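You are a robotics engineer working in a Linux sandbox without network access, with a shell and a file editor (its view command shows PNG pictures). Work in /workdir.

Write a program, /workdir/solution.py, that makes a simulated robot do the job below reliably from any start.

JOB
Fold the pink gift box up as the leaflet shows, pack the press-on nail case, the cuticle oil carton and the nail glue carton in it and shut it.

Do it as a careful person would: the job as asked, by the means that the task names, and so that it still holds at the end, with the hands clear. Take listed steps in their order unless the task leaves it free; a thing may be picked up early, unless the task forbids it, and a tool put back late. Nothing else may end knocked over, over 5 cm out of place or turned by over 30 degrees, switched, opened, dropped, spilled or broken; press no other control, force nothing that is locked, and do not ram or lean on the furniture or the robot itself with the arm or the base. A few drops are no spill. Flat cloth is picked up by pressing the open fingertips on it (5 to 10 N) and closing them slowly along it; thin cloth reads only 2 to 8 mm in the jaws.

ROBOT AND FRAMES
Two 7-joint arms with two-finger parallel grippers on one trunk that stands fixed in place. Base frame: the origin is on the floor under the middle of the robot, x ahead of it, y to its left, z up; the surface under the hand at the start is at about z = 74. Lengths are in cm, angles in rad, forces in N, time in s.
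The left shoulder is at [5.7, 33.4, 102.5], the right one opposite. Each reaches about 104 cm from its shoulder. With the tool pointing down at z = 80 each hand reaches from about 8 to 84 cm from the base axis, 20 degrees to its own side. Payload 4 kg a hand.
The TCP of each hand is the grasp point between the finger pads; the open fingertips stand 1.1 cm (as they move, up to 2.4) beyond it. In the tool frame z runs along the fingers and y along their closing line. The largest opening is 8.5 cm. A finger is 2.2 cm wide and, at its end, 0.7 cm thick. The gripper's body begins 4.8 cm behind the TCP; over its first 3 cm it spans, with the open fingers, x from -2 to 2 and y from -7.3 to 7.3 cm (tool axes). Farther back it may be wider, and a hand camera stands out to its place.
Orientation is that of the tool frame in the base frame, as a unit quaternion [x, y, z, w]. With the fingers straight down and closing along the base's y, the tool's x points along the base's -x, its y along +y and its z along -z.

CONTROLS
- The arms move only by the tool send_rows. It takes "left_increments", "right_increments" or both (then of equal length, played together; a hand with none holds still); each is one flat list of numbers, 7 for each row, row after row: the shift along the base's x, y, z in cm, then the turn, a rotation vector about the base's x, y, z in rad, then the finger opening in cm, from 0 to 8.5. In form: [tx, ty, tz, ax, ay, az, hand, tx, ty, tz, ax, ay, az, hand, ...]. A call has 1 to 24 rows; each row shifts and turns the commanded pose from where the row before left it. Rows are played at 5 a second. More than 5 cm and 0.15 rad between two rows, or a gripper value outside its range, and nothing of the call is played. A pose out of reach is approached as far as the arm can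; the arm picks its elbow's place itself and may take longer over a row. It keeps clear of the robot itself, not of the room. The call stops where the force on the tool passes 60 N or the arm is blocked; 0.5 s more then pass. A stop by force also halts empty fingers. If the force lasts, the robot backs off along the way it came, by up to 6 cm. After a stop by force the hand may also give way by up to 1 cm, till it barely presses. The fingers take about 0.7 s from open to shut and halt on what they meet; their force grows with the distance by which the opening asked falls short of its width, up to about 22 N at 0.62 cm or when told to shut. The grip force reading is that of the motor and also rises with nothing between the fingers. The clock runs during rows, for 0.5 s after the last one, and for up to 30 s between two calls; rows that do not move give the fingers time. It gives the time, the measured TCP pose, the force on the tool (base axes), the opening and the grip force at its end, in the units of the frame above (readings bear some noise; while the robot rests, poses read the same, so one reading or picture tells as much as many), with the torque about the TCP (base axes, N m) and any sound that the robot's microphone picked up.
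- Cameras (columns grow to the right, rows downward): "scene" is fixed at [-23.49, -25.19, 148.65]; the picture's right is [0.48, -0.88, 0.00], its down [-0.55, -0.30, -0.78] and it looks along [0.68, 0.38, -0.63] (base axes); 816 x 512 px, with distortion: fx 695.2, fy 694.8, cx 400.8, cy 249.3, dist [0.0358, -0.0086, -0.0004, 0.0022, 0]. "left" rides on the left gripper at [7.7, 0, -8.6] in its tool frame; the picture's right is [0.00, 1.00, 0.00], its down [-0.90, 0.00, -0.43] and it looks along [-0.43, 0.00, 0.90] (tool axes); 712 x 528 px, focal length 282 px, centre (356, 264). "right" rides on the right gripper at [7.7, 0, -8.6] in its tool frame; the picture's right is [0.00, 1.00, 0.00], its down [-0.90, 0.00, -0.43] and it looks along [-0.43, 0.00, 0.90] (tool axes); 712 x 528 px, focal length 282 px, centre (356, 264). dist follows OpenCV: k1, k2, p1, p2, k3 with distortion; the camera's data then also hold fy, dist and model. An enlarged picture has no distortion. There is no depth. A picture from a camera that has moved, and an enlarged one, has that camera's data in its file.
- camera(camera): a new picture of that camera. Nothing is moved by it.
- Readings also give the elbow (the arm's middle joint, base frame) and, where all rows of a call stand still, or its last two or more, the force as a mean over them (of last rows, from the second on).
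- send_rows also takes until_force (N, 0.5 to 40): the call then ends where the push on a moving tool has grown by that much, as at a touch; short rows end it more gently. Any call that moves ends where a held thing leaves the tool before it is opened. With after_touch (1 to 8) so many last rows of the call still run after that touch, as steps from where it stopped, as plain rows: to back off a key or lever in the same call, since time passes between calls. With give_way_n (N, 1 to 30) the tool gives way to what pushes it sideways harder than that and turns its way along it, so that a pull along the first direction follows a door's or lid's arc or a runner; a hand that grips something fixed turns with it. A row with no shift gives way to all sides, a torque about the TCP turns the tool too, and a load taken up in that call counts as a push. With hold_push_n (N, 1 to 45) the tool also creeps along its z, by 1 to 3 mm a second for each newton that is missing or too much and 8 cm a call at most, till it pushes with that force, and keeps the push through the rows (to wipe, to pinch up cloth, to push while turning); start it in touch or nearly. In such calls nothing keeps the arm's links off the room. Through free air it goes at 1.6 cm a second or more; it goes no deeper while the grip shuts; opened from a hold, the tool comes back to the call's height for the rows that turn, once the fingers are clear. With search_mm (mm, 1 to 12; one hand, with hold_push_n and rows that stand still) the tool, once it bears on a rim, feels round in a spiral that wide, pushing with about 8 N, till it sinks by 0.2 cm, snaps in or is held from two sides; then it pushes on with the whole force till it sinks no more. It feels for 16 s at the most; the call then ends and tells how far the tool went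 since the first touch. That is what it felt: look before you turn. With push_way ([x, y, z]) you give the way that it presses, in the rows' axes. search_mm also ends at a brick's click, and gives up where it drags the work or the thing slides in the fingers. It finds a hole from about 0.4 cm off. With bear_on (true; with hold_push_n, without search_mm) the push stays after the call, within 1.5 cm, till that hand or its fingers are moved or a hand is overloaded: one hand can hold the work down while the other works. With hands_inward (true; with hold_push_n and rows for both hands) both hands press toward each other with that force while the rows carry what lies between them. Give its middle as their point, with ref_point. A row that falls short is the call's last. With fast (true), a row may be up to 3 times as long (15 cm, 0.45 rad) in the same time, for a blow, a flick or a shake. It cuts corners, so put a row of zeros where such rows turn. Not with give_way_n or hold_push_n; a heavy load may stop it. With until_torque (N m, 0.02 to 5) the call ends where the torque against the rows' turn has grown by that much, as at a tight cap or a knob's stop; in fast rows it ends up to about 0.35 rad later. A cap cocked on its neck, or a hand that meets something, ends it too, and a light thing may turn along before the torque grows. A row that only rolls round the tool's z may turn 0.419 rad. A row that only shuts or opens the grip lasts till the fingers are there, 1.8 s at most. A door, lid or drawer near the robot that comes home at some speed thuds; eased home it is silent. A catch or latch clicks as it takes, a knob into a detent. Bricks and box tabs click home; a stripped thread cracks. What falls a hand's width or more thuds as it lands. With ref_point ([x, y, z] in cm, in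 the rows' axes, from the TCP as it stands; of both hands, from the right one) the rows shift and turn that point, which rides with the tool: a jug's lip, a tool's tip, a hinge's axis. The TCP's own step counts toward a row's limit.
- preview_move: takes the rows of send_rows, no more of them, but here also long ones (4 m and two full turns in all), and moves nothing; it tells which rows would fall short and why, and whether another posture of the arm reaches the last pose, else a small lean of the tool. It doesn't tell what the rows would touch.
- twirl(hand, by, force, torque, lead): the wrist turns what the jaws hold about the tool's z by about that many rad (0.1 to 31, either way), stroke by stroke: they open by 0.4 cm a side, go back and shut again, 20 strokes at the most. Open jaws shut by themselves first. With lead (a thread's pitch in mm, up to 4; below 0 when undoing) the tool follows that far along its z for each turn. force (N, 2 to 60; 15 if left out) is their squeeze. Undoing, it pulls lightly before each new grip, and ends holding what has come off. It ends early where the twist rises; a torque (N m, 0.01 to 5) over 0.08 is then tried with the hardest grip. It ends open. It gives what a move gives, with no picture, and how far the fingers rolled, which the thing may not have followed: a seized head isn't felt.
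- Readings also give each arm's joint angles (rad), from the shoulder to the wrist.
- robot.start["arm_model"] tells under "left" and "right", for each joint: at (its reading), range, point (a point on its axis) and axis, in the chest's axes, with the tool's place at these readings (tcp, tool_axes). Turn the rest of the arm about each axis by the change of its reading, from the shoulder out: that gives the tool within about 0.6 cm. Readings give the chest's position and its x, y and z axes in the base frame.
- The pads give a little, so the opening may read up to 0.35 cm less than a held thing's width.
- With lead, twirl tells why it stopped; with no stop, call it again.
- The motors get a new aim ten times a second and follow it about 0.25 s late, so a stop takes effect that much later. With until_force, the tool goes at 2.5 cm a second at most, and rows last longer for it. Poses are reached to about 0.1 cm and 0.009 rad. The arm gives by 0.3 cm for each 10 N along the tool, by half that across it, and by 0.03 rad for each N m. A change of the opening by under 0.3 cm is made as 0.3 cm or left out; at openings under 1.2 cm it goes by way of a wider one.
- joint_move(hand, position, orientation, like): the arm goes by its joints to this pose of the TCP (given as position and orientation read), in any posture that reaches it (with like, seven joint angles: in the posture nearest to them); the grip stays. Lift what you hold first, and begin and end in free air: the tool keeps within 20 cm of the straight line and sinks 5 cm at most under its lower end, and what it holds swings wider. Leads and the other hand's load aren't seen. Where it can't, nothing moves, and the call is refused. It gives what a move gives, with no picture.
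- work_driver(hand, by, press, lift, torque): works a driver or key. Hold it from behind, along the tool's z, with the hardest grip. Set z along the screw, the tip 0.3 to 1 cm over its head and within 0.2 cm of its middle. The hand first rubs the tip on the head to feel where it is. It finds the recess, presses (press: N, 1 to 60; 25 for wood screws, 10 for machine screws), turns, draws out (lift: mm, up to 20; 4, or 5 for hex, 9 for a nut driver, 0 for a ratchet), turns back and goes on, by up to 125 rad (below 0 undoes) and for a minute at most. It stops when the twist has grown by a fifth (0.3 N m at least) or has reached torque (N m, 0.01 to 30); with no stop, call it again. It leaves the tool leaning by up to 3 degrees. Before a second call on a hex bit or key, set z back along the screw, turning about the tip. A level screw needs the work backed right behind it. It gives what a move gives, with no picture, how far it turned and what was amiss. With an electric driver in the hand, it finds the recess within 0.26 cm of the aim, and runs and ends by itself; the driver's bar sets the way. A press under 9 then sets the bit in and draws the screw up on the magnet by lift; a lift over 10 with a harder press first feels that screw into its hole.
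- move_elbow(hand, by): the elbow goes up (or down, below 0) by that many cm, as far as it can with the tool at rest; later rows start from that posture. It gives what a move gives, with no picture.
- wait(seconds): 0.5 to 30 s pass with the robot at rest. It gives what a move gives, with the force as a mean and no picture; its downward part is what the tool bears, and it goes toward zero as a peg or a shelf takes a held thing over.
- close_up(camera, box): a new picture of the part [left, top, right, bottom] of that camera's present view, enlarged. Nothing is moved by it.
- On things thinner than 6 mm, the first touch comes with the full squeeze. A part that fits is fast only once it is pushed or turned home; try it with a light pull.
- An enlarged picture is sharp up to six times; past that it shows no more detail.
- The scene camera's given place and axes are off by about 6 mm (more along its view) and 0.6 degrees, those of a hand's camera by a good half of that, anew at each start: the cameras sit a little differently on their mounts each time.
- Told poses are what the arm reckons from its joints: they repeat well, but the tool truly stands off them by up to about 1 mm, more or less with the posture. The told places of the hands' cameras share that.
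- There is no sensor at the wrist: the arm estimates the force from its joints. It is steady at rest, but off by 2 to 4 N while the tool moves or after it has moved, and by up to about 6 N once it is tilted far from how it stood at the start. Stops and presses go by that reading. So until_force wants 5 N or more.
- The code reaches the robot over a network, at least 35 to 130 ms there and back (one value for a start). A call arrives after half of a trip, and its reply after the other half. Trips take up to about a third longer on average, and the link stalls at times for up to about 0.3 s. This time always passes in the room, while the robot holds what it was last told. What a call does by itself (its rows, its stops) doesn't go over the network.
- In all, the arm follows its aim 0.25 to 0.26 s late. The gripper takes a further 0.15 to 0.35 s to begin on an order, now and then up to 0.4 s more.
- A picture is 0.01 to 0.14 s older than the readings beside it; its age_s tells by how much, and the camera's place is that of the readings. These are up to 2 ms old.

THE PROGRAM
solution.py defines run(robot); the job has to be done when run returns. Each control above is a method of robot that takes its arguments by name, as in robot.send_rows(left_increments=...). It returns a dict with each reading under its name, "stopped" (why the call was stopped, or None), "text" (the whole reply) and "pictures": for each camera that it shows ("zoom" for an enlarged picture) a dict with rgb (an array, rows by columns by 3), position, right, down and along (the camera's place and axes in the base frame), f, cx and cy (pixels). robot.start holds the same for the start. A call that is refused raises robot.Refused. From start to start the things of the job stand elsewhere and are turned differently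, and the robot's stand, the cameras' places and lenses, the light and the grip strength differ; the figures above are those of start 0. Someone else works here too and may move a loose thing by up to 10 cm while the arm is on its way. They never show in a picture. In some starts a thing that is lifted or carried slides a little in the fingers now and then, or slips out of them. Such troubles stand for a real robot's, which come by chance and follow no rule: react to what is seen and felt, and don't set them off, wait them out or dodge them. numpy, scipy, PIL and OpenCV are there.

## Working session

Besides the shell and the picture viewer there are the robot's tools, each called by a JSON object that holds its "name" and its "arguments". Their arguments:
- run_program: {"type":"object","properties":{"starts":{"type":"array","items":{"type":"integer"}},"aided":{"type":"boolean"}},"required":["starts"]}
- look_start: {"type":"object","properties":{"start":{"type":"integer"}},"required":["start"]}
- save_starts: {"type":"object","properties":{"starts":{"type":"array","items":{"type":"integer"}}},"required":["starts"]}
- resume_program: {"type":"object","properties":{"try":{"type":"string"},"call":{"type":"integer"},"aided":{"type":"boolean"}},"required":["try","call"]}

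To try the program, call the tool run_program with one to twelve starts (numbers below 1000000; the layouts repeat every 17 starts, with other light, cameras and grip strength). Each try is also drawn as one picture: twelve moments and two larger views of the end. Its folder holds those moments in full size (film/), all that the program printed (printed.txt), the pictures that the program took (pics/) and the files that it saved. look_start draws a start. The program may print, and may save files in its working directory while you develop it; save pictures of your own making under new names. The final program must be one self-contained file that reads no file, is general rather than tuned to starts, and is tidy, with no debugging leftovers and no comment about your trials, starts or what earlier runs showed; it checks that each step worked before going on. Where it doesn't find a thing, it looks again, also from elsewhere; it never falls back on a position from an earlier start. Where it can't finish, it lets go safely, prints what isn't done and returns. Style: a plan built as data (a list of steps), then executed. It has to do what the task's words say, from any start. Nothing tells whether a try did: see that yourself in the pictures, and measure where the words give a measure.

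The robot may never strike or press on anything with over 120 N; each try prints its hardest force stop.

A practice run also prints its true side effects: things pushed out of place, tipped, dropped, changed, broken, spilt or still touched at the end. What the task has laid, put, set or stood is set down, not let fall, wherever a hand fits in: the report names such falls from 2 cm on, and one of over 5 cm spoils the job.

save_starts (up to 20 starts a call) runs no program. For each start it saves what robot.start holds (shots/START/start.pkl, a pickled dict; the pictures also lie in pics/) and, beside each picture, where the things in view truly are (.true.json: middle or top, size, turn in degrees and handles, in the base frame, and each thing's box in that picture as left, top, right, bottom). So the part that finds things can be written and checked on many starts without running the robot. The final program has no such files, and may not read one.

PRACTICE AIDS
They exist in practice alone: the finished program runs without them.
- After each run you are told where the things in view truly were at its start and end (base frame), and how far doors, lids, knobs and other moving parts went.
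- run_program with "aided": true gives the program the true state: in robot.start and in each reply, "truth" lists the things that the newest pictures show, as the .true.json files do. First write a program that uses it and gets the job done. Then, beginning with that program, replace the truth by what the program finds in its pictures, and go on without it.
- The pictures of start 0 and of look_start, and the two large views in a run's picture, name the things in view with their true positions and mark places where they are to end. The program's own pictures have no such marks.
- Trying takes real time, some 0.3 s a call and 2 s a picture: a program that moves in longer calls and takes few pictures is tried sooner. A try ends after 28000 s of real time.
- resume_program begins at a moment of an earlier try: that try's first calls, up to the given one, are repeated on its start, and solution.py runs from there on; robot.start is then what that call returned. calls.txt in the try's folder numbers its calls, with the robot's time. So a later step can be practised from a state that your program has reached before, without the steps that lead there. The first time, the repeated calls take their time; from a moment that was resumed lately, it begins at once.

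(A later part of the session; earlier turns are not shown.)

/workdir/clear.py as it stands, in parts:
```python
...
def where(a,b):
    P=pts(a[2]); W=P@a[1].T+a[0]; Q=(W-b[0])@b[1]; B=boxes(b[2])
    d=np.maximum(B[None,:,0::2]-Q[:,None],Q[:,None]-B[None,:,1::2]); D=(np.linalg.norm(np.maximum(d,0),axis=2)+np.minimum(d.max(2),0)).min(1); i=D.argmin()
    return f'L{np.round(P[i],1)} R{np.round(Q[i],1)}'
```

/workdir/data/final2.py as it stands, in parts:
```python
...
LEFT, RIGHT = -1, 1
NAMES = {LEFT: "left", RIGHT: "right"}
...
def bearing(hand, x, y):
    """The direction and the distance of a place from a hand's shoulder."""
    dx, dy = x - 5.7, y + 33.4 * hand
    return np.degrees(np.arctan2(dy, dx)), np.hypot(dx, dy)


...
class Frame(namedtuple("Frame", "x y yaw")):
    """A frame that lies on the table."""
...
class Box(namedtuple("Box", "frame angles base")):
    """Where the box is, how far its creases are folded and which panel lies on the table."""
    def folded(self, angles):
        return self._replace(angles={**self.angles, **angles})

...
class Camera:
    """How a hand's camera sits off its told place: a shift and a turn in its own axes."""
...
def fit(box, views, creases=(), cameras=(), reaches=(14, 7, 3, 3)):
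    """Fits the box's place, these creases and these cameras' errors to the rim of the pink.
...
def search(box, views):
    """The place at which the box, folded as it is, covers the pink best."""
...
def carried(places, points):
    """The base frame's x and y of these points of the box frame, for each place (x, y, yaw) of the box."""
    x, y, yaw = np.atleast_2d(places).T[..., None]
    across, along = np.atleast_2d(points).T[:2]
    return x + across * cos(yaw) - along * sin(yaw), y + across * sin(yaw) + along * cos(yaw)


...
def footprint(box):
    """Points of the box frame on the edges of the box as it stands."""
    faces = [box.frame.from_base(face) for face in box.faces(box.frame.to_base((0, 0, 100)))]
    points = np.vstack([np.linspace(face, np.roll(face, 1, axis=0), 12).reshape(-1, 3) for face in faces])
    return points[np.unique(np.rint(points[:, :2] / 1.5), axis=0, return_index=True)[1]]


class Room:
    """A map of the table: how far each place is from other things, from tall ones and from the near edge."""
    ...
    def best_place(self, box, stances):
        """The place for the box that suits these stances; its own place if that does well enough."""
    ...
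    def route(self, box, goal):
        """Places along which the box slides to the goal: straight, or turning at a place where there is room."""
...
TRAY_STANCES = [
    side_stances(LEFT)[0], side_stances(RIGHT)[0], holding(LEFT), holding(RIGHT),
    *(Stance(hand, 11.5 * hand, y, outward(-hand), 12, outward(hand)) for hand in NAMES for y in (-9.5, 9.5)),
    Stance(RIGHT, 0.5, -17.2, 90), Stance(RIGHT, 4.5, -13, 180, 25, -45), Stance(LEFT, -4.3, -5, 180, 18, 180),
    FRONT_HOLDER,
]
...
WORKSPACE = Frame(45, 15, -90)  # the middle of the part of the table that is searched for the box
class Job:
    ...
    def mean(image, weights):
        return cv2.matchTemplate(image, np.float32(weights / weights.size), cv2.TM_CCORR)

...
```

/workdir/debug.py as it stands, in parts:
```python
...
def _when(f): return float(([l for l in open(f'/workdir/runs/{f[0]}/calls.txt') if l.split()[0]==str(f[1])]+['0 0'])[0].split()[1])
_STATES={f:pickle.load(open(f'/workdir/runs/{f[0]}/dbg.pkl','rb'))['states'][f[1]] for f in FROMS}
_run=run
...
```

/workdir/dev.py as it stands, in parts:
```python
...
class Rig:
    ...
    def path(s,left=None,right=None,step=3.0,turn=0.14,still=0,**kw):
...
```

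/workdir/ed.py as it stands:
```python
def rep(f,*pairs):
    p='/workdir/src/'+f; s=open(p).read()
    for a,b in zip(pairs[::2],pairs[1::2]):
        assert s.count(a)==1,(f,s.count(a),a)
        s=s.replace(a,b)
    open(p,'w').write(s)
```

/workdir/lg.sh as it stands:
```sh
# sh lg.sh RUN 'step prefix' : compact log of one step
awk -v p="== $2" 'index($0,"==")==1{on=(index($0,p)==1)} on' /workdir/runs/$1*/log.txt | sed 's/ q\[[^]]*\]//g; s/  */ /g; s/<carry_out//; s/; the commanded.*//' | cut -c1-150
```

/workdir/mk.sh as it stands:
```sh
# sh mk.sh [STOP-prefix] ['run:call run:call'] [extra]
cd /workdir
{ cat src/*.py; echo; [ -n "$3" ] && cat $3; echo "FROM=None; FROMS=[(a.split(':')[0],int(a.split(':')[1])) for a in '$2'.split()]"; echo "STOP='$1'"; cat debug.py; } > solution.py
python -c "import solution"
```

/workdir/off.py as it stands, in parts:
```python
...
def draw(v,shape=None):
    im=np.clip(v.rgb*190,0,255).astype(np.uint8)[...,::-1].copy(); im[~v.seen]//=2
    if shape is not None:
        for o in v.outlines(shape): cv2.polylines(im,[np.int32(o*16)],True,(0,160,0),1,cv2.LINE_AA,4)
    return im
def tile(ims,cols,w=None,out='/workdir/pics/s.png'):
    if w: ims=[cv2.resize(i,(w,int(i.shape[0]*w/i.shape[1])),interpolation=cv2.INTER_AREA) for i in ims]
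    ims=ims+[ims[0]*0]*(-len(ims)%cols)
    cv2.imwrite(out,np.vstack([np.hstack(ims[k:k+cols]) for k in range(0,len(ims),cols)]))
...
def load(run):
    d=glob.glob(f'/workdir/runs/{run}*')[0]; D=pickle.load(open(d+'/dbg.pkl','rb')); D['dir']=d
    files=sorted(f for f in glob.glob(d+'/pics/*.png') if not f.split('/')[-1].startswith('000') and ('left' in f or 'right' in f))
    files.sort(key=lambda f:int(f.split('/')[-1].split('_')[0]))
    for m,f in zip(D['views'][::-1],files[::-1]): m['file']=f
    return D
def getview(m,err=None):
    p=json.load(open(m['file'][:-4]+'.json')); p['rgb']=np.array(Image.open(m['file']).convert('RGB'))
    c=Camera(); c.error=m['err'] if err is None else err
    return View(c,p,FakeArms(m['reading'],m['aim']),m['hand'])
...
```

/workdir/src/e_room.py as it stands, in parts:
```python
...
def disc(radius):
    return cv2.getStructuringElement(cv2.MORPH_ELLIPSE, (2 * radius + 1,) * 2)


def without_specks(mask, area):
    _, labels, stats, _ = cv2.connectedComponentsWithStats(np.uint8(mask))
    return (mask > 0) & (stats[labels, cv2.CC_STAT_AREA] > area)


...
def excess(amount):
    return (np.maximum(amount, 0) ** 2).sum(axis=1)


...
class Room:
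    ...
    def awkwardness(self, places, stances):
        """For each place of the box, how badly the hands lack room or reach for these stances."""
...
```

View /workdir/runs/100_start306852/film.png

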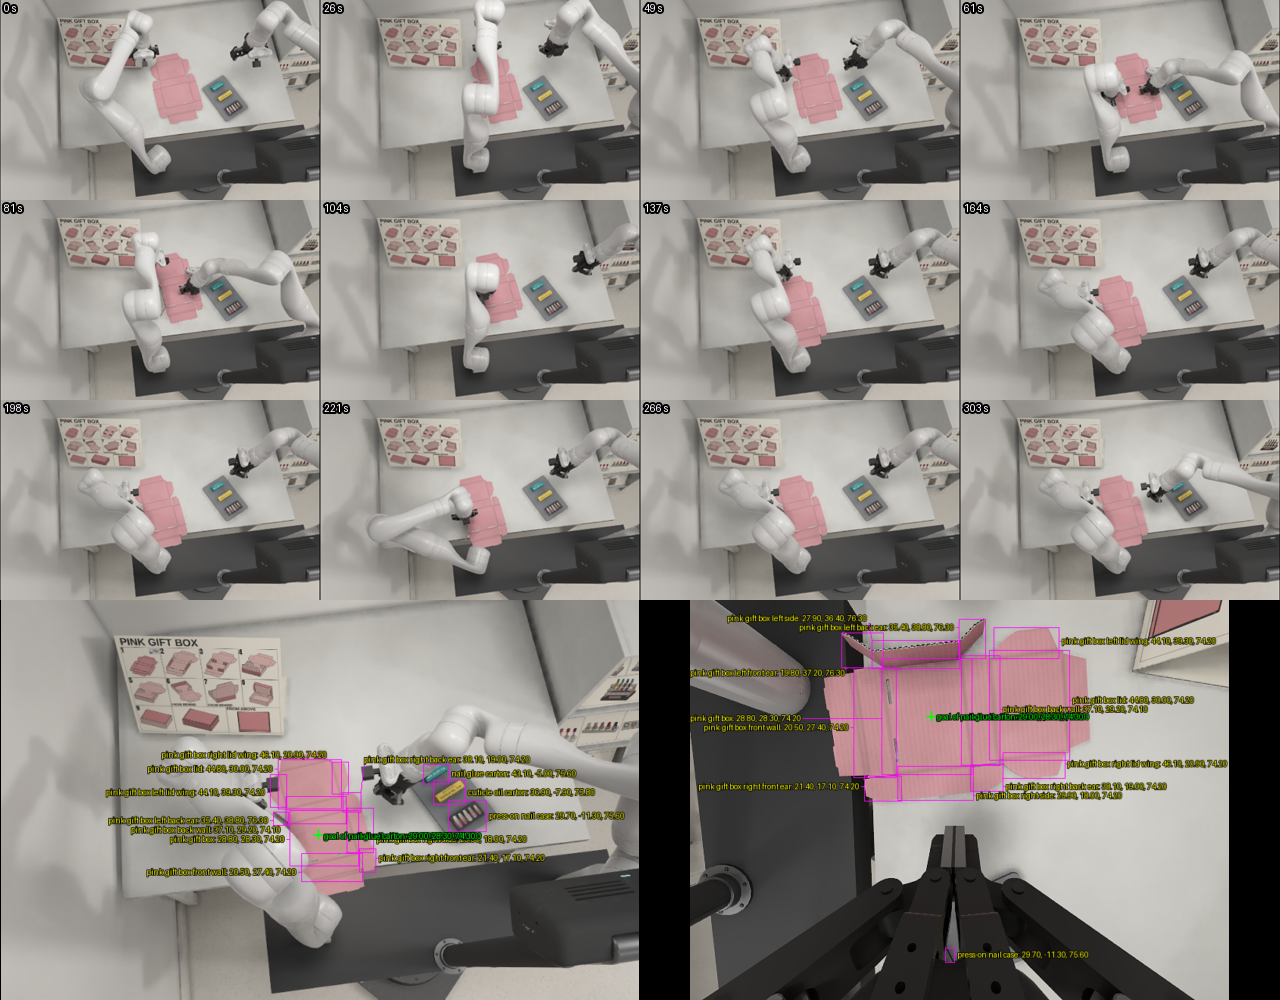

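```bash
cd /workdir; cat src/e_room.py src/f_stances.py; sed -n '/^def slide/,/^def fold_ears/p;/^def has_room/,/^$/p' src/h_fold.py; sed -n 30,75p runs/100_start306852/calls.txt | cut -c1-150
```

```text
# ---------------------------------------------------------------- finding room on the table

Stance = namedtuple("Stance", "hand x y camera lean toward", defaults=(0, 0))


def disc(radius):
    return cv2.getStructuringElement(cv2.MORPH_ELLIPSE, (2 * radius + 1,) * 2)


def without_specks(mask, area):
    _, labels, stats, _ = cv2.connectedComponentsWithStats(np.uint8(mask))
    return (mask > 0) & (stats[labels, cv2.CC_STAT_AREA] > area)


def carried(places, points):
    """The base frame's x and y of these points of the box frame, for each place (x, y, yaw) of the box."""
    x, y, yaw = np.atleast_2d(places).T[..., None]
    across, along = np.atleast_2d(points).T[:2]
    return x + across * cos(yaw) - along * sin(yaw), y + across * sin(yaw) + along * cos(yaw)


def excess(amount):
    return (np.maximum(amount, 0) ** 2).sum(axis=1)


def footprint(box):
    """Points of the box frame on the edges of the box as it stands."""
    faces = [box.frame.from_base(face) for face in box.faces(box.frame.to_base((0, 0, 100)))]
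    points = np.vstack([np.linspace(face, np.roll(face, 1, axis=0), 12).reshape(-1, 3) for face in faces])
    return points[np.unique(np.rint(points[:, :2] / 1.5), axis=0, return_index=True)[1]]


class Room:
    """A map of the table: how far each place is from other things, from tall ones and from the near edge."""

    CORNER, CELL, SIZE = np.array([0.0, -60.0]), 0.5, (200, 280)

    def __init__(self, views, box):
        grid = np.moveaxis(np.indices(self.SIZE), 0, 2) * self.CELL + self.CORNER
        cells = BASE.to_base(np.dstack([grid, np.zeros(self.SIZE)]))
        seen, edges, drawings = (np.zeros(self.SIZE, bool) for _ in range(3))
        for view in views:
            others = cv2.erode(np.uint8(view.seen), disc(3)) > cv2.dilate(view.silhouette(box), disc(5))
            slope = np.hypot(*np.gradient(cv2.GaussianBlur(np.log(view.rgb[..., 1] + 0.1), (0, 0), 1)))
            pixels = view.project(cells)
            seen |= sample(view.seen, pixels) > 0.5
            edges |= sample(others & (slope > 0.02), pixels) > 0.5
            drawings |= sample(others & view.pink, pixels) > 0.5
        ahead = grid[:, 0, 0]
        lines = cv2.dilate(np.uint8(edges), disc(1))[:, 60:200].mean(axis=1) > 0.7
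        self.near_edge = ahead[lines & (ahead < box.frame.x - 5)].max(initial=15)
        tall = without_specks(cv2.dilate(np.uint8(drawings), disc(4)), 1200)
        edges = without_specks(edges, 12)
        tall = np.maximum.accumulate(tall, axis=0)
        tall = np.maximum.accumulate(tall | edges & (self.distances(tall) < 5), axis=0)
        taken = tall | edges | ~seen & (ahead > box.frame.x)[:, None]
        self.from_tall = self.distances(tall)
        self.from_any = self.distances(taken & (ahead > self.near_edge + 0.5)[:, None])

    def distances(self, taken):
        inside, outside = (cv2.distanceTransform(np.uint8(mask), cv2.DIST_L2, 5) for mask in (taken, ~taken))
        return self.CELL * (outside - inside)

    def at(self, distances, x, y):
        row, column = (np.clip(np.rint((along - corner) / self.CELL), 0, size - 1).astype(int)
                       for along, corner, size in zip((x, y), self.CORNER, self.SIZE))
        return distances[row, column]

    def awkwardness(self, places, stances):
        """For each place of the box, how badly the hands lack room or reach for these stances."""
        places = np.atleast_2d(places)
        cost = np.zeros(len(places))
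        for hand, x, y, camera, lean, toward in stances:
            axes = facing(camera, lean, toward)
            tip, body, neck, joint = (carried(places, (x, y, 0) + axes @ part)
                                      for part in ((0, 0, 0), (2.2, 0, -13), (0, 0, -26), (0, 0, -33)))
            cost += 4 * excess(1.8 - self.at(self.from_any, *tip)) + 4 * excess(self.near_edge + 1.5 - tip[0])
            cost += excess(7.8 - self.at(self.from_tall, *body)) + excess(5 - self.at(self.from_tall, *neck))
            way, distance = bearing(hand, *joint)
            cost += excess(distance - 68) + excess(28 - distance)
            cost += excess((np.abs(wrap(places[:, 2:] + camera - way)) - 135) / 6)
        return cost

    def best_place(self, box, stances):
        """The place for the box that suits these stances; its own place if that does well enough."""
        places = np.mgrid[30:55, -5:31, -115:-59:5].reshape(3, -1).T
        places = np.vstack([box.frame, places])
        x, y = carried(places, footprint(box))
        cost = self.awkwardness(places, stances) + excess(0.5 - self.at(self.from_any, x, y))
        cost += (wrap(places[:, 2] + 85) / 15) ** 2 + excess((38 - places[:, :1]) / 4)
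        cost[1:] += 1.5 + 0.05 * np.linalg.norm(places[1:, :2] - box.frame[:2], axis=1)
        return Frame(*places[np.argmin(cost)].astype(float))

    def route(self, box, goal):
        """Places along which the box slides to the goal: straight, or turning at a place where there is room."""
        start, goal = np.array(box.frame), np.array(goal)
        goal[2] = start[2] + wrap(goal[2] - start[2])
        routes = [np.linspace(start, goal, 30)]
        for x, y in np.mgrid[26:56:1.5, -8:32:1.5].reshape(2, -1).T:
            corners = start, (x, y, start[2]), (x, y, goal[2]), goal
            routes.append(np.vstack([np.linspace(*leg) for leg in zip(corners, corners[1:], (8, 14, 8))]))
        routes = np.array(routes)
        x, y = carried(routes.reshape(-1, 3), footprint(box))
        cost = excess(0.5 - self.at(self.from_any, x, y)) + excess(self.near_edge - 8 - x)
        cost = cost.reshape(-1, 30).mean(axis=1)
        cost += 0.02 * np.linalg.norm(np.diff(routes[..., :2], axis=1), axis=2).sum(axis=1)
        cost[1:] += 0.1
        return [Frame(*place) for place in routes[np.argmin(cost)]]


# ---------------------------------------------------------------- where the hands need room, in the box frame

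def holding(hand, y=0.0, x=3.3):
    """A hand that presses the box down, leaning out to its own side."""
    return Stance(hand, x * hand, y, outward(hand), 25, outward(hand))


def side_stances(hand):
    """A hand at the edge of the side wall next to it, and the other one holding the flat box down."""
    return [Stance(hand, 14.4 * hand, 0, outward(-hand)), Stance(-hand, -3 * hand, 0, 90, 21, outward(-hand))]


FRONT_HOLDER = Stance(LEFT, -1.2, 2.8, 180, 28, 152)
TRAY_STANCES = [
    side_stances(LEFT)[0], side_stances(RIGHT)[0], holding(LEFT), holding(RIGHT),
    *(Stance(hand, 11.5 * hand, y, outward(-hand), 12, outward(hand)) for hand in NAMES for y in (-9.5, 9.5)),
    Stance(RIGHT, 0.5, -17.2, 90), Stance(RIGHT, 4.5, -13, 180, 25, -45), Stance(LEFT, -4.3, -5, 180, 18, 180),
    FRONT_HOLDER,
]
TRAY_HOLDER = Stance(RIGHT, 1, -6.4, 90, 25, -90)
FLAP_HOLDER = Stance(RIGHT, 0.5, 13.5, 0, 25, -20)
LID_STANCES = [
    *(Stance(hand, 13.2 * hand, 17.3, outward(-hand)) for hand in NAMES), holding(LEFT, 17.3), holding(RIGHT, 17.3),
    Stance(LEFT, 0, -8.4, 90), Stance(LEFT, 0, 27.2, 90), FLAP_HOLDER,
    Stance(RIGHT, 10.5, 3, 90, 18, 90), Stance(RIGHT, 8.2, 0.5, 90, 26, -90), Stance(RIGHT, -4, 0, 90), TRAY_HOLDER,
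]


def has_room(job, side, stances):
    x, y, yaw = np.subtract(job.room.best_place(job.box, stances), job.box.frame)
    return math.hypot(x, y, wrap(yaw)) < 2.5

def slide(job, side, stances):
    """Takes the box by a raised side wall and slides it to where the hands have room for these stances."""
    if has_room(job, side, stances):
        return
    arms, route = job.arms, job.room.route(job.box, job.room.best_place(job.box, stances))
    job.holder = RIGHT

    def grip(frame, camera, up=2.0, opening=0.0):
        return frame.pose((8.2 * side, 0, up), facing(camera), opening)

    camera = min((90, -90), key=lambda camera: max(abs(roll(LEFT, grip(frame, camera))) for frame in route))
    arms.move(RIGHT, [BASE.pose((42, min(frame.y for frame in route) - 36, 22), arms.aim[RIGHT].axes)], step=4.5)
    job.come(LEFT, grip(route[0], camera, 7, 4))
    grip_wall(arms, LEFT, grip(route[0], camera, 2.3, 4))
    arms.move(LEFT, [grip(frame, camera) for frame in route[1:]], step=1.5)
    job.box = job.box._replace(frame=Frame(*route[-1]))
    arms.shift(LEFT, opening=3.0, still=3)


def fold_ears(job, hand):
30 79.9 s send_rows
31 81.0 s send_rows
32 83.2 s joint_move
33 84.6 s send_rows
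34 86.8 s send_rows
35 91.3 s joint_move
36 91.3 s camera
37 91.5 s camera
38 96.6 s send_rows
39 99.8 s send_rows
40 101.3 s send_rows
41 103.9 s send_rows
42 107.2 s send_rows
43 113.8 s send_rows
44 114.8 s send_rows
45 116.5 s send_rows
46 117.7 s send_rows
47 119.5 s send_rows
48 128.7 s joint_move
49 129.5 s send_rows
50 132.0 s send_rows
51 132.8 s joint_move
52 132.9 s camera
53 133.1 s camera
54 137.3 s send_rows
55 140.5 s send_rows
56 142.4 s send_rows
57 145.8 s send_rows
58 148.2 s send_rows
59 148.9 s send_rows
60 150.0 s send_rows
61 151.7 s send_rows
62 152.9 s send_rows
63 154.3 s send_rows
64 164.3 s joint_move
65 165.1 s send_rows
66 167.1 s send_rows
67 168.0 s joint_move
68 168.0 s camera
69 168.2 s camera
70 171.8 s send_rows
71 175.0 s send_rows
72 176.6 s send_rows
73 179.8 s send_rows
74 182.1 s send_rows
75 182.9 s send_rows
```

```bash
cd /workdir; sh mk.sh 'raising the right' ''; sed -n 50,117p src/a_base.py; ls data | head -50; cat t12.py | head -30
```

```text
    """The rotation matrix of a turn about a unit vector."""
    x, y, z = axis
    cross = np.array([[0, -z, y], [z, 0, -x], [-y, x, 0]])
    return np.eye(3) + sin(angle) * cross + (1 - cos(angle)) * cross @ cross


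def spin(angle):
    return about((0, 0, 1), angle)


def facing(camera, lean=0, toward=0):
    """Axes of a tool that points down, its camera on one side, its wrist leaning to a side."""
    return about(heading(toward + 90), lean) @ spin(camera) @ np.diag([1.0, -1.0, -1.0])


def pitched(axes, angle):
    """These axes with the wrist leant toward the box's front."""
    return about((1, 0, 0), angle) @ axes


def overhang(opening):
    """How far the fingertips stand beyond the TCP."""
    return math.sqrt(5.72 ** 2 - (opening / 2 - 0.6) ** 2) - 3.31


def bearing(hand, x, y):
    """The direction and the distance of a place from a hand's shoulder."""
    dx, dy = x - 5.7, y + 33.4 * hand
    return np.degrees(np.arctan2(dy, dx)), np.hypot(dx, dy)


def wrist(pose):
    return pose.point - 30 * pose.axes[:, 2]


def roll(hand, pose):
    """How far the camera is turned from the direction in which the arm reaches out."""
    return wrap(math.degrees(math.atan2(pose.axes[1, 0], pose.axes[0, 0])) - bearing(hand, *wrist(pose)[:2])[0])


def outward(side):
    return 90 - 90 * side


class Frame(namedtuple("Frame", "x y yaw")):
    """A frame that lies on the table."""

    def to_base(self, points):
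        return np.asarray(points, float) @ spin(self.yaw).T + (self.x, self.y, TABLE)

    def from_base(self, points):
        return (np.asarray(points, float) - (self.x, self.y, TABLE)) @ spin(self.yaw)

    def child(self, x, y, yaw=0):
        return Frame(*self.to_base((x, y, 0))[:2], self.yaw + yaw)

    def pose(self, tip, axes, opening=0.0, edge=0):
        """The pose with the fingertips at tip: their middle, or their edge on (1) or off (-1) the camera's side."""
        axes = spin(self.yaw) @ axes
        return Pose(self.to_base(tip) - axes @ (edge * HALF_FINGER, 0, overhang(opening)), axes, opening)

    def tip(self, pose, edge=0):
        return self.from_base(pose.point + pose.axes @ (edge * HALF_FINGER, 0, overhang(pose.opening)))


BASE = Frame(0, 0, 0)


exp_lid.py
exp_retry.py
exp_retry2.py
fallback1.py
final1.py
final2.py
items.pkl
items2.pkl
j_shut_old.py
r.pkl
t14.txt
from off import *
for d in sorted(glob.glob('runs/089*')+glob.glob('runs/090*')):
    D=load(d[5:])
    for m in [m for m in D['views'] if m['by']=='is_shut']:
        v=[getview(m)]; b=getbox(m); gaps=np.arange(0,30,2)
        c=np.array([mismatch(b.folded({"back wall":88,"lid":92-g,"flap":88}),v) for g in gaps]); 
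        c2=np.array([mismatch(b.folded({"back wall":86,"lid":94-g,"flap":88}),v) for g in gaps]); 
        print(d[-6:],gaps[c.argmin()],(c-c.min())[:9],c.min(),gaps[c2.argmin()])
```

{"name": "run_program", "arguments": {"starts": [306852]}}

```text
start 306852: the program ran to its end; ended at 306 s after 133 calls; force stops 0; side effects: none; picture: runs/101_start306852/film.png
truly, at the start (base frame, cm): pink gift box middle [41.5, 17.7, 74.1], turned -85.0 degrees; press-on nail case middle [29.7, -11.3, 75.6], turned 25.0 degrees; pink gift box inside top [41.6, 17.7, 74.3], turned -85.0 degrees; cuticle oil carton middle [36.9, -7.9, 75.8], turned -65.0 degrees; nail glue carton middle [43.1, -5.0, 75.6], turned -65.0 degrees; pink gift box left lid wing middle [56.9, 28.5, 74.1], turned to 0.0 degrees (shut 90.0, open 0.0); pink gift box left back ear middle [48.7, 28.7, 74.1], turned to 0.0 degrees (shut 90.0, open 0.0); pink gift box lid middle [57.5, 19.2, 74.1], turned to -0.0 degrees (shut 90.0, open 0.0); pink gift box left side middle [40.5, 28.0, 74.1], turned to 0.0 degrees (shut 90.0, open 0.0); pink gift box back wall middle [49.8, 18.5, 74.1], turned to -0.0 degrees (shut 90.0, open 0.0); pink gift box lid flap middle [64.8, 19.9, 74.1], turned to 0.0 degrees (shut 90.0, open 0.0); gift box leaflet middle [73.0, 54.6, 87.3], turned -99.0 degrees; pink gift box right lid wing middle [58.6, 10.0, 74.1], turned to 0.0 degrees (shut 90.0, open 0.0); pink gift box left front ear middle [32.0, 27.2, 74.1], turned to -0.0 degrees (shut 90.0, open 0.0); order board middle [36.2, -8.2, 74.4], turned -65.0 degrees; pink gift box right back ear middle [50.6, 8.2, 74.1], turned to 0.0 degrees (shut 90.0, open 0.0)
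truly, at the end (base frame, cm): pink gift box middle [28.7, 28.6, 74.1], turned -84.0 degrees; press-on nail case middle [29.7, -11.3, 75.6], turned 25.0 degrees; pink gift box inside top [28.9, 28.6, 74.3], turned -84.0 degrees; cuticle oil carton middle [36.9, -7.9, 75.8], turned -65.0 degrees; nail glue carton middle [43.1, -5.0, 75.6], turned -65.0 degrees; pink gift box left back ear middle [35.4, 39.1, 76.3], turned to -38.9 degrees (shut 90.0, open 0.0); pink gift box left side middle [27.9, 36.7, 76.3], turned to 89.8 degrees (shut 90.0, open 0.0); pink gift box right side middle [29.9, 18.4, 74.2], turned to 0.1 degrees (shut 90.0, open 0.0); pink gift box right back ear middle [38.1, 19.3, 74.2], turned to 0.3 degrees (shut 90.0, open 0.0); pink gift box left front ear middle [19.8, 37.5, 76.3], turned to -38.8 degrees (shut 90.0, open 0.0); pink gift box left lid wing middle [44.0, 39.6, 74.2], turned to 0.0 degrees (shut 90.0, open 0.0); pink gift box right front ear middle [21.4, 17.4, 74.2], turned to 0.2 degrees (shut 90.0, open 0.0); pink gift box back wall middle [37.0, 29.5, 74.1], turned to -0.0 degrees (shut 90.0, open 0.0); pink gift box right lid wing middle [46.0, 21.2, 74.2], turned to 0.0 degrees (shut 90.0, open 0.0); pink gift box lid middle [44.8, 30.4, 74.1], turned to 0.0 degrees (shut 90.0, open 0.0); pink gift box front wall middle [20.5, 27.7, 74.2], turned to 0.1 degrees (shut 90.0, open 0.0)
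truly, parts that move: pink gift box left lid wing turns from 90 (shut) to 0 (open) degrees: 0 at the start, 0 to 0 on the way, 0 at the end; pink gift box left back ear turns from 90 (shut) to 0 (open) degrees: 0 at the start, -74.8 to 0.6 on the way, -38.9 at the end; pink gift box lid turns from 90 (shut) to 0 (open) degrees: -0 at the start, -0.1 to -0 on the way, 0 at the end; pink gift box left side turns from 90 (shut) to 0 (open) degrees: 0 at the start, 0 to 159.6 on the way, 89.8 at the end; pink gift box back wall turns from 90 (shut) to 0 (open) degrees: -0 at the start, -0 to 0.2 on the way, -0 at the end; pink gift box lid flap turns from 90 (shut) to 0 (open) degrees: 0 at the start, 0 to 0 on the way, -0 at the end; pink gift box right lid wing turns from 90 (shut) to 0 (open) degrees: 0 at the start, 0 to 0 on the way, 0 at the end; pink gift box left front ear turns from 90 (shut) to 0 (open) degrees: -0 at the start, -74.8 to -0 on the way, -38.8 at the end
making room for the tray: a pose was out of reach
making room for the tray: not done yet
making room for the tray: a pose was out of reach
making room for the tray: not done yet
making room for the tray: a pose was out of reach
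making room for the tray: not done yet
making room for the tray: a pose was out of reach
making room for the tray: not done yet
making room for the tray: a pose was out of reach
making room for the tray: not done yet
making room for the tray: a pose was out of reach
making room for the tray: not done yet
Giving up: making room for the tray did not work.
Not done: making room for the tray, raising the right side, folding in the left ears, folding in the right ears, raising the front wall, locking the front wall, making room for the lid, creasing the back wall, folding the left wing, folding the flap, folding the right wing, setting the tray down, packing the press-on nail case, packing the cuticle oil carton, packing the nail glue carton, tucking the flap in, pressing the lid home
calls 133 t 306 real 160
```

```bash
cd /workdir; sh lg.sh 101 'making room' | head -32; grep '^#' runs/101*/log.txt | cut -c1-200; cat > t15.py <<'E'
from off import *
def roomim(room,box,goal,route):
    a=np.clip(room.from_any*25,0,255).astype(np.uint8); im=cv2.cvtColor(a,cv2.COLOR_GRAY2BGR); im[room.from_tall<0]=(0,0,200); im=cv2.resize(im,None,fx=3,fy=3,interpolation=cv2.INTER_NEAREST)
    def P(x,y): return int((y+60)*6),int(x*6)
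    for fr,c in((box.frame,(255,0,0)),(goal,(0,160,0))):
        for x,y in zip(*[v[0] for v in carried(np.array(fr),footprint(box))]): cv2.circle(im,P(x,y),1,c,-1)
    for f in route: cv2.circle(im,P(f.x,f.y),2,(0,140,255),-1)
    cv2.line(im,P(room.near_edge,-60),P(room.near_edge,80),(255,0,255),1)
    return im[::-1,::-1].copy()
if __name__=='__main__':
    D=load('101'); S=D['states']; n=sorted(S)[1]; st=S[n]; room=Room.__new__(Room); room.__dict__=st['room']; box=Box(Frame(*st['box'][0]),st['box'][1],st['box'][2])
    goal=room.best_place(box,TRAY_STANCES); r=room.route(box,goal); print(box.frame,goal,room.near_edge,[tuple(np.round(r[i])) for i in (0,7,21,29)])
    ims=[roomim(room,box,goal,r)]+[cv2.resize(draw(getview(m)),(840,600)) for m in D['views'][:3]]
    tile(ims,2,700)
E
python t15.py
```

```text
== making room for the tray
38 slide r[35.83 -3.39 21.99] F[-1. 1. 1.] w0.0/27.9 gap9.0 
39 swing<come<slide l[-14.07 6.23 21.93] F[-1. 1. -3.] w4.0/0.0 gap9.0 
40 come<slide l[-8.21 0.11 6.99] F[ 1. -1. -1.] w4.0/0.0 gap9.0 
41 feel<<genexpr><grip_wall l[-8.2 0.08 2.3 ] F[ 1. -0. -2.] w4.0/0.0 gap9.0 
42 shift<grip_wall<slide l[-8.2 0.08 2.14] F[ 1. 0. -2.] w0.29/29.1 gap9.0 
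43 slide l[-20.91 -11.58 2.15] F[ 0. -1. -0.] w0.29/29.7 gap9.0 ['left hand out of reach, approached as far as the arm can: row 12 (row 12: joint 4 at
44 feel<let_go<withdraw l[-20.91 -11.6 2.14] F[ 1. 0. -4.] w0.29/29.2 gap9.0 stopped in row 2 (left hand): the force on the tool changed by as much as
45 shift<let_go<withdraw l[-20.86 -11.57 2.12] F[ 0. 1. -3.] w1.28/0.1 gap9.0 
46 shift<rise<retire l[-20.83 -11.61 10.05] F[-0. -1. -4.] w1.28/0.0 gap9.0 
47 retire<withdraw l[-13.63 6.39 21.8 ] F[-0. -1. -1.] w0.0/28.0 gap9.0 
48 station<retire<withdraw l[-12.97 6.25 22.02] F[ 1. -0. -2.] w0.0/28.3 gap9.0 
49 shift<rise<retire r[35.83 -3.39 21.99] F[-1. -0. -2.] w0.0/28.6 gap9.0 
50 retire<withdraw r[14.06 3.28 21.94] F[-0. -1. -1.] w0.0/28.1 gap9.0 
51 station<retire<withdraw r[13.89 3.46 21.99] F[ 1. -1. -1.] w0.0/27.9 gap9.0 
54 slide r[37.21 9.24 22.01] F[ 0. -1. -1.] w0.0/27.9 gap9.0 
55 swing<come<slide l[-1.23 17.98 21.99] F[-1. 1. 1.] w4.0/0.1 gap9.0 
56 come<slide l[-8.19 -0.07 6.99] F[ 1. -0. -3.] w4.0/0.0 gap9.0 
57 feel<<genexpr><grip_wall l[-8.14 0.21 2.35] F[ 3. -2. -2.] w4.0/0.1 gap9.0 
58 shift<grip_wall<slide l[-8.16 0.08 2.2 ] F[ 3. -1. -2.] w0.29/29.7 gap9.0 
59 slide l[-8.3 0.12 2.2 ] F[ 2. -0. -2.] w0.29/30.0 gap9.0 ['left hand out of reach, approached as far as the arm can: row 1 (row 1: joint 4 at its e
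60 feel<let_go<withdraw l[-8.3 0.12 2.2 ] F[ 2. -1. -1.] w0.29/30.0 gap9.0 stopped in row 2 (left hand): the force on the tool changed by as much as w
61 shift<let_go<withdraw l[-8.29 0.04 2.16] F[ 3. -1. -2.] w1.28/0.0 gap9.0 
62 shift<rise<retire l[-8.25 0.07 10.04] F[-0. -0. -4.] w1.28/0.0 gap9.0 
63 retire<withdraw l[-13.75 6.21 21.89] F[ 1. -1. -3.] w0.0/28.4 gap9.0 
64 station<retire<withdraw l[-12.94 6.3 22.06] F[ 1. -1. -3.] w0.0/28.0 gap9.0 
65 shift<rise<retire r[37.16 9.27 21.98] F[-1. -1. -2.] w0.0/28.0 gap9.0 
66 retire<withdraw r[13.76 3.33 21.96] F[ 1. -1. -0.] w0.0/27.5 gap9.0 
67 station<retire<withdraw r[13.84 3.33 21.94] F[ 1. -1. -1.] w0.0/28.2 gap9.0 
70 slide r[37.24 9.38 22.05] F[-1. -0. 1.] w0.0/28.4 gap9.0 
71 swing<come<slide l[-13.7 6.48 22.04] F[-1. -0. -2.] w4.0/0.1 gap9.0 
72 come<slide l[-8.16 -0.13 7.02] F[-0. -0. -0.] w4.0/0.1 gap9.0 
#13 survey: @41,18,-85 g(9, 0) F(4, 6)
#37 raising the left side: Ls~90 Lfe~-38 Lbe~-39 @42,17,-84 g((2.4), 28) F(31, 28)
#133 making room for the tr: @29,29,-84 g(9, 0) F(4, 126)
Frame(x=np.float64(41.60636562801336), y=np.float64(17.38633853692121), yaw=np.float64(-84.04509221990777)) Frame(x=np.float64(30.0), y=np.float64(30.0), yaw=np.float64(-80.0)) 20.5 [(np.float64(42.0), np.float64(17.0), np.float64(-84.0)), (np.float64(26.0), np.float64(31.0), np.float64(-84.0)), (np.float64(26.0), np.float64(31.0), np.float64(-80.0)), (np.float64(30.0), np.float64(30.0), np.float64(-80.0))]
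```

View /workdir/pics/s.png

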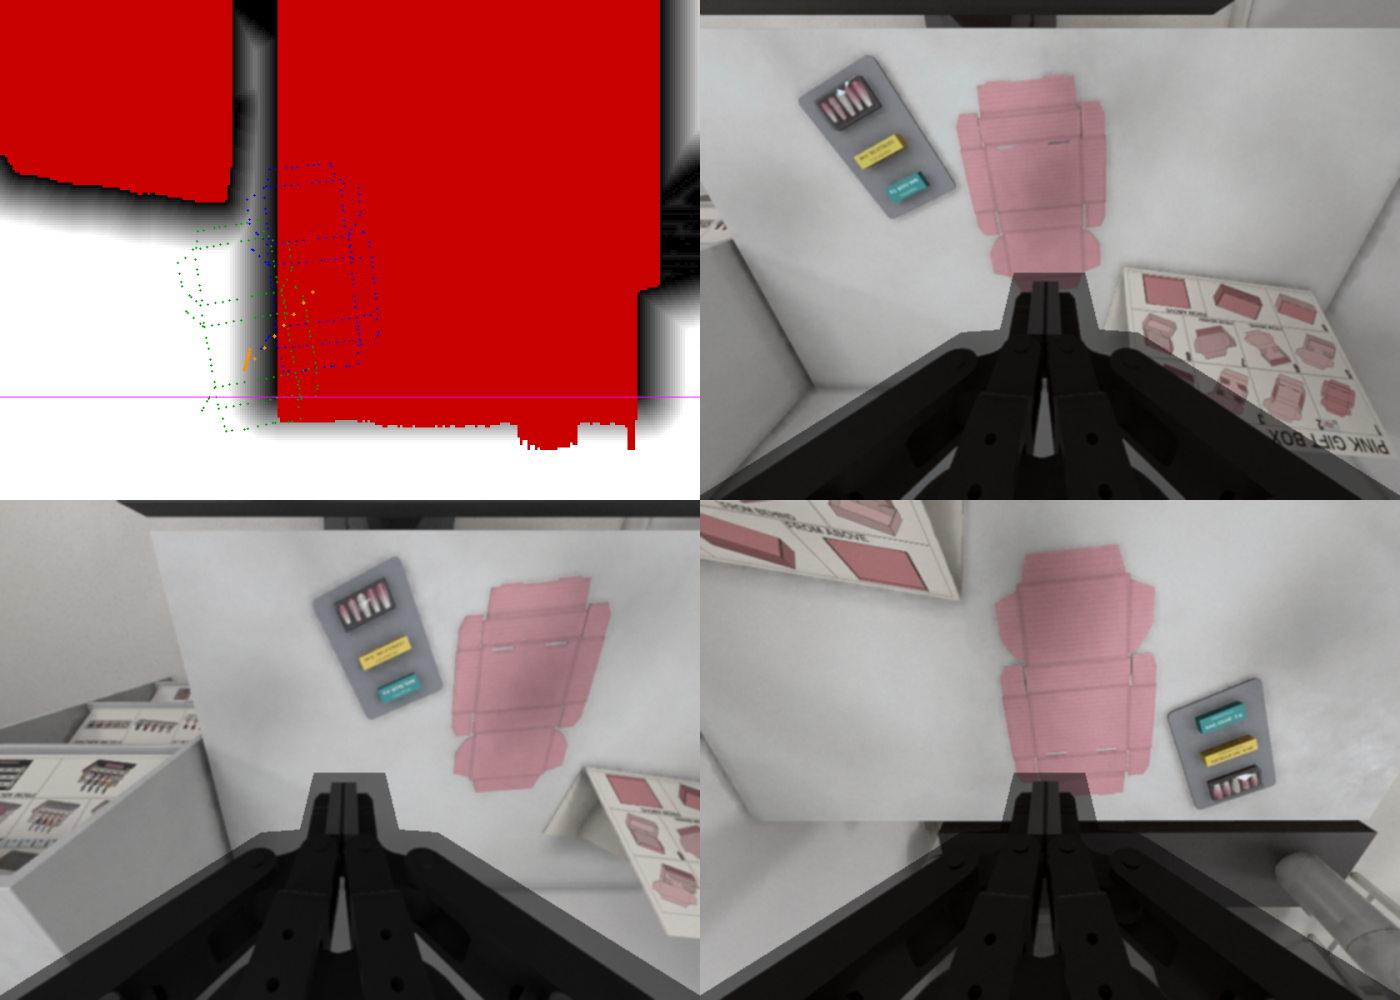

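```bash
cd /workdir; python - <<'E'
from ed import rep
rep('e_room.py','''        tall = without_specks(cv2.dilate(np.uint8(drawings), disc(4)), 1200)
''','''        drawings[ahead < self.near_edge + 20] = False
        tall = without_specks(cv2.dilate(np.uint8(drawings), disc(4)), 1200)
''','''        cost = cost.reshape(-1, 30).mean(axis=1)
''','''        _, reach = bearing(LEFT, *carried(routes.reshape(-1, 3), [(-8.2, 0), (8.2, 0)]))
        cost = (cost + 100 * excess(25 - reach)).reshape(-1, 30).mean(axis=1)
''')
E
cat > t16.py <<'E'
from t15 import *
from multiprocessing import Pool
ref=load('101')['views']
def one(d):
    fs=sorted((f for f in glob.glob(d+'/pics/*.png') if ('left' in f or 'right' in f) and not f.split('/')[-1].startswith('000')),key=lambda f:int(f.split('/')[-1].split('_')[0]))[:6]
    if len(fs)<6: return None
    ms=ref[:6]
    if os.path.exists(d+'/dbg.pkl'):
        ms=load(d[5:])['views'][:6]
        if ms[0]['n']>6: return None
    cams={h:Camera() for h in NAMES}; V=[]
    for m,f in zip(ms,fs):
        v=getview(dict(m,file=f)); v.camera=cams[m['hand']]; V.append(v)
    box=search(Box(WORKSPACE,{},'floor'),V[:2]); box=fit(search(box,V[:4]),V[:4])[0]; box,q=fit(fit(box,V)[0],V,cameras=list(cams.values()))
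    room=Room(V[:4],box); b=box.folded({'left side':90}); goal=room.best_place(b,TRAY_STANCES); r=room.route(b,goal)
    t=room.from_tall<0; xs=np.where(t[:,40:200].any(axis=1))[0]
    im=roomim(room,b,goal,r)[60:,:]; cv2.putText(im,d[5:],(10,40),0,1.2,(255,0,0),2)
    return d[5:],int(d.split('start')[1])%17,round(q,2),room.near_edge,xs.min()/2 if len(xs) else None,np.round(box.frame).tolist(),np.round(goal).tolist(),np.round(r[7][:2]).tolist(),round(room.awkwardness(goal,TRAY_STANCES)[0],1),im
if __name__=='__main__':
    ds=sorted(d for p in sys.argv[1:] for d in glob.glob('runs/'+p+'*'))
    with Pool(6) as p: R=[r for r in p.map(one,ds) if r]
    R.sort(key=lambda r:r[1])
    for r in R: print(*r[:-1])
    tile([r[-1] for r in R],7,280)
E
nproc; time python t16.py 088 091 100
```

```text
2
088_start153000 0 1.0 20.5 50.5 [42.0, 19.0, -144.0] [45.0, 11.0, -85.0] [43.0, 17.0] 0.0
091_start242522 0 1.0 20.5 50.5 [42.0, 19.0, 216.0] [45.0, 11.0, -85.0] [43.0, 17.0] 0.0
100_start300016 0 1.0 20.5 50.5 [42.0, 19.0, -144.0] [45.0, 11.0, -85.0] [43.0, 17.0] 0.0
088_start170647 1 1.0 30.0 None [52.0, 28.0, -127.0] [49.0, 25.0, -85.0] [52.0, 27.0] 0.0
091_start249697 1 1.0 30.0 None [52.0, 28.0, -127.0] [49.0, 25.0, -85.0] [51.0, 27.0] 0.0
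088_start158884 2 1.0 20.5 59.5 [41.0, 18.0, -85.0] [45.0, 18.0, -85.0] [42.0, 18.0] 0.1
100_start306852 2 1.0 20.5 59.5 [41.0, 18.0, -85.0] [43.0, 21.0, -90.0] [42.0, 18.0] 0.2
088_start173590 3 1.0 25.5 66.0 [43.0, 17.0, -95.0] [45.0, 19.0, -85.0] [43.0, 18.0] 0.0
091_start256873 3 1.0 25.0 65.5 [42.0, 17.0, -95.0] [45.0, 19.0, -85.0] [43.0, 18.0] 0.0
100_start310270 3 1.0 25.0 65.5 [42.0, 17.0, -95.0] [45.0, 18.0, -85.0] [43.0, 18.0] 0.0
088_start161827 4 1.0 25.5 56.5 [49.0, 18.0, -75.0] [45.0, 16.0, -85.0] [48.0, 17.0] 0.0
100_start313688 4 1.0 25.0 56.5 [49.0, 18.0, -76.0] [45.0, 16.0, -85.0] [48.0, 17.0] 0.0
088_start176533 5 1.0 21.0 59.0 [39.0, 19.0, -99.0] [43.0, 16.0, -90.0] [40.0, 18.0] 0.0
100_start317106 5 1.0 20.5 59.0 [39.0, 19.0, -99.0] [43.0, 16.0, -90.0] [40.0, 18.0] 0.0
088_start164770 6 1.0 20.5 56.0 [41.0, 16.0, -95.0] [43.0, 9.0, -90.0] [42.0, 14.0] 0.0
091_start253289 6 1.0 20.5 56.5 [41.0, 16.0, -95.0] [43.0, 9.0, -90.0] [42.0, 14.0] 0.0
100_start320524 6 1.0 20.5 56.5 [41.0, 16.0, -95.0] [43.0, 9.0, -90.0] [42.0, 14.0] 0.0
088_start155948 7 0.97 20.5 53.0 [40.0, 2.0, 45.0] [48.0, 1.0, -90.0] [36.0, 4.0] 0.0
091_start246116 7 0.92 20.5 53.0 [40.0, 2.0, 45.0] [48.0, 1.0, -90.0] [36.0, 4.0] 0.0
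088_start182418 8 1.0 25.0 61.5 [53.0, 23.0, -105.0] [48.0, 18.0, -85.0] [52.0, 22.0] 0.0
100_start327360 8 1.0 25.0 61.0 [53.0, 23.0, -105.0] [48.0, 18.0, -85.0] [52.0, 22.0] 0.0
088_start179478 9 1.0 20.5 54.5 [44.0, 8.0, -103.0] [44.0, 7.0, -85.0] [44.0, 8.0] 0.0
100_start330778 9 1.0 20.5 54.5 [44.0, 8.0, -103.0] [44.0, 7.0, -85.0] [44.0, 8.0] 0.0
091_start224597 10 1.0 20.5 60.0 [43.0, 6.0, -71.0] [44.0, 7.0, -85.0] [43.0, 6.0] 0.0
100_start334196 10 1.0 20.5 60.0 [42.0, 6.0, -71.0] [44.0, 7.0, -85.0] [43.0, 6.0] 0.0
091_start235359 11 1.0 20.5 52.0 [37.0, 4.0, -98.0] [39.0, 4.0, -100.0] [38.0, 4.0] 0.0
088_start185363 12 1.0 25.0 65.0 [46.0, 15.0, -111.0] [45.0, 15.0, -85.0] [46.0, 15.0] 0.0
091_start221012 12 1.0 25.0 65.0 [46.0, 15.0, -111.0] [46.0, 15.0, -85.0] [46.0, 15.0] 0.0
100_start341032 12 1.0 25.0 65.5 [46.0, 15.0, -111.0] [46.0, 15.0, -85.0] [46.0, 15.0] 0.0
091_start238948 13 1.0 25.5 64.0 [51.0, 16.0, -101.0] [49.0, 17.0, -85.0] [50.0, 17.0] 0.0
088_start167719 14 1.0 20.5 54.0 [43.0, 17.0, -96.0] [45.0, 10.0, -85.0] [44.0, 15.0] 0.0
091_start260471 14 1.0 20.5 54.0 [43.0, 17.0, -96.0] [45.0, 11.0, -85.0] [44.0, 16.0] 0.0
100_start347868 14 1.0 20.5 53.5 [43.0, 17.0, -96.0] [45.0, 11.0, -85.0] [44.0, 16.0] 0.0
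091_start228189 15 1.0 25.5 60.0 [45.0, 23.0, -93.0] [44.0, 21.0, -85.0] [44.0, 23.0] 0.1
091_start231777 16 1.0 30.0 66.0 [52.0, 24.0, -118.0] [50.0, 23.0, -85.0] [51.0, 24.0] 0.0
100_start354704 16 1.0 30.0 66.5 [52.0, 24.0, -118.0] [50.0, 23.0, -85.0] [52.0, 24.0] 0.0
real	3m11.754s
user	6m12.269s
sys	0m4.674s
```

View /workdir/pics/s.png

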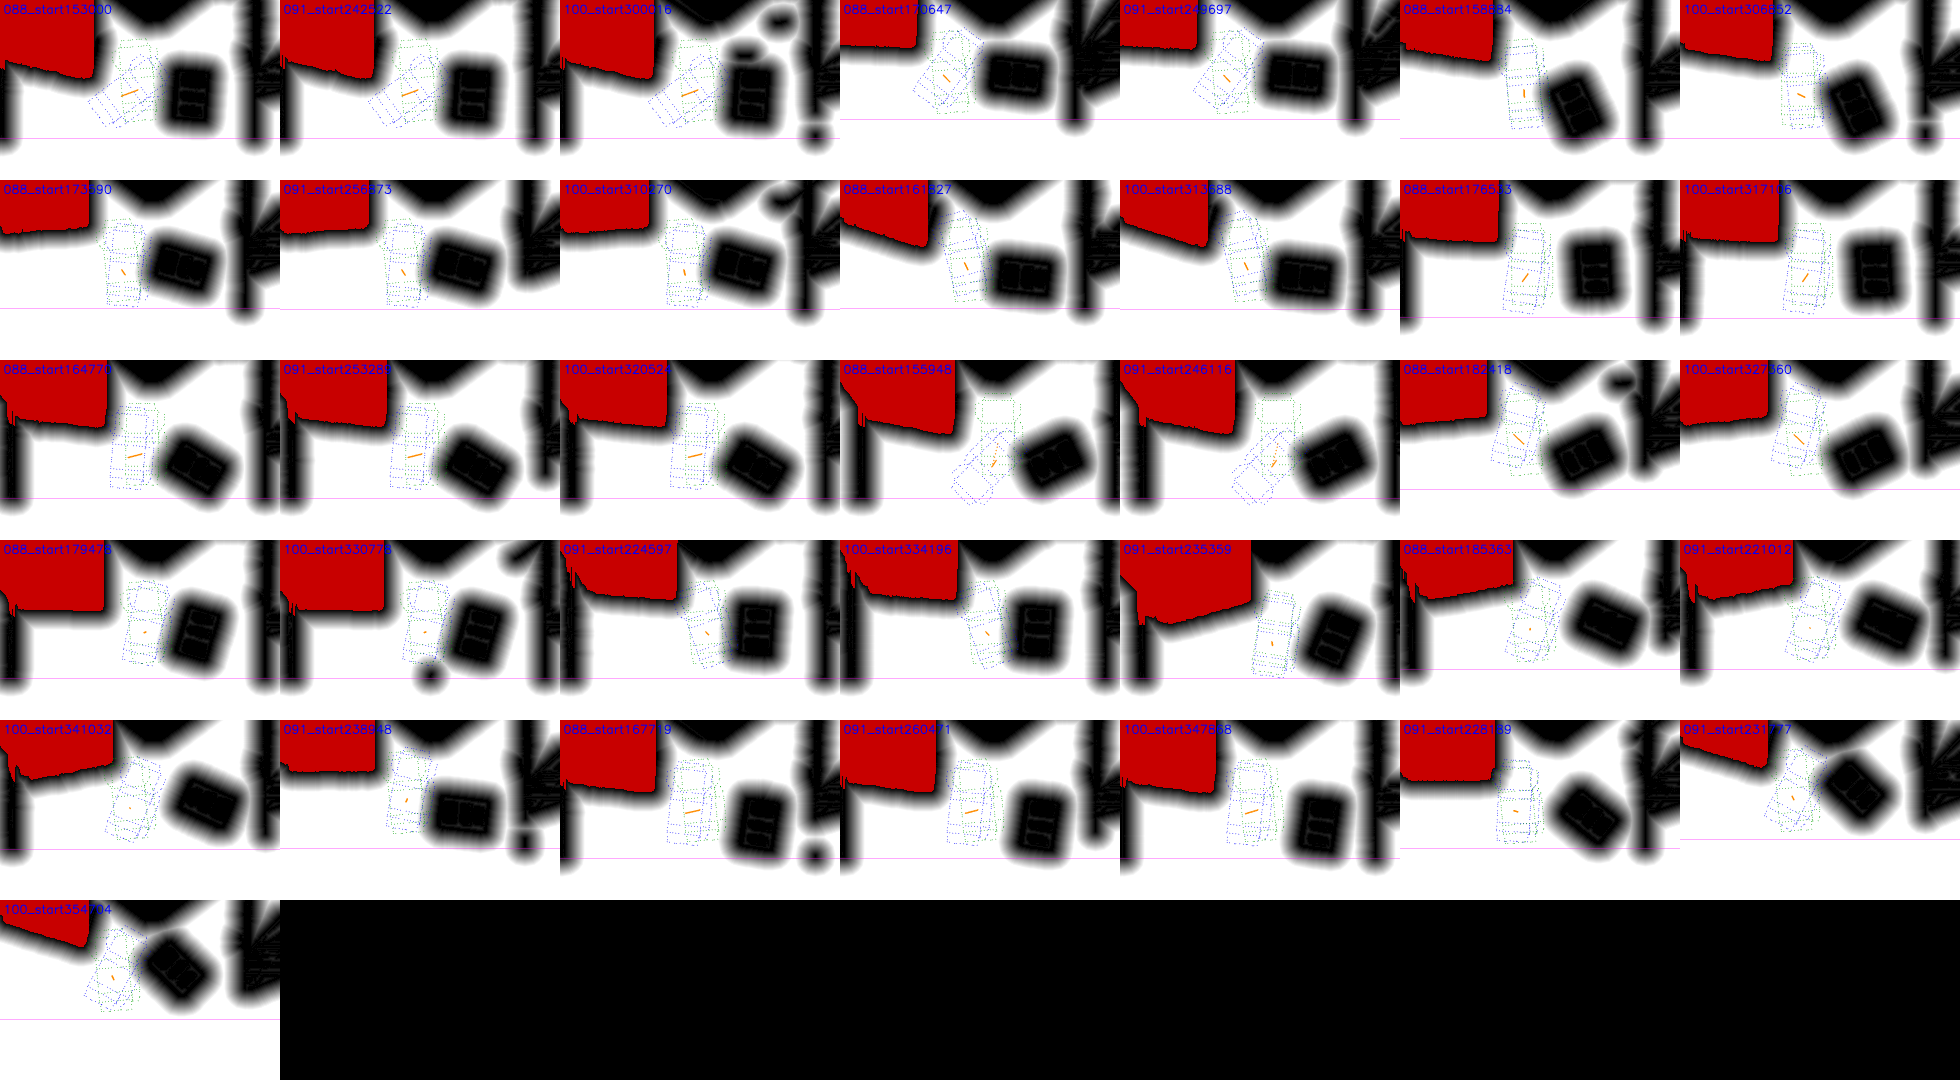

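```bash
cd /workdir; cat src/*.py > solution.py; cp solution.py data/final3.py; python -c "import solution"; awk 'length>120' solution.py | wc -l; python -c "print([(s,s%17) for s in [400010+4437*i+i for i in range(17)]])"
```

```text
0
[(400010, 0), (404448, 1), (408886, 2), (413324, 3), (417762, 4), (422200, 5), (426638, 6), (431076, 7), (435514, 8), (439952, 9), (444390, 10), (448828, 11), (453266, 12), (457704, 13), (462142, 14), (466580, 15), (471018, 16)]
```

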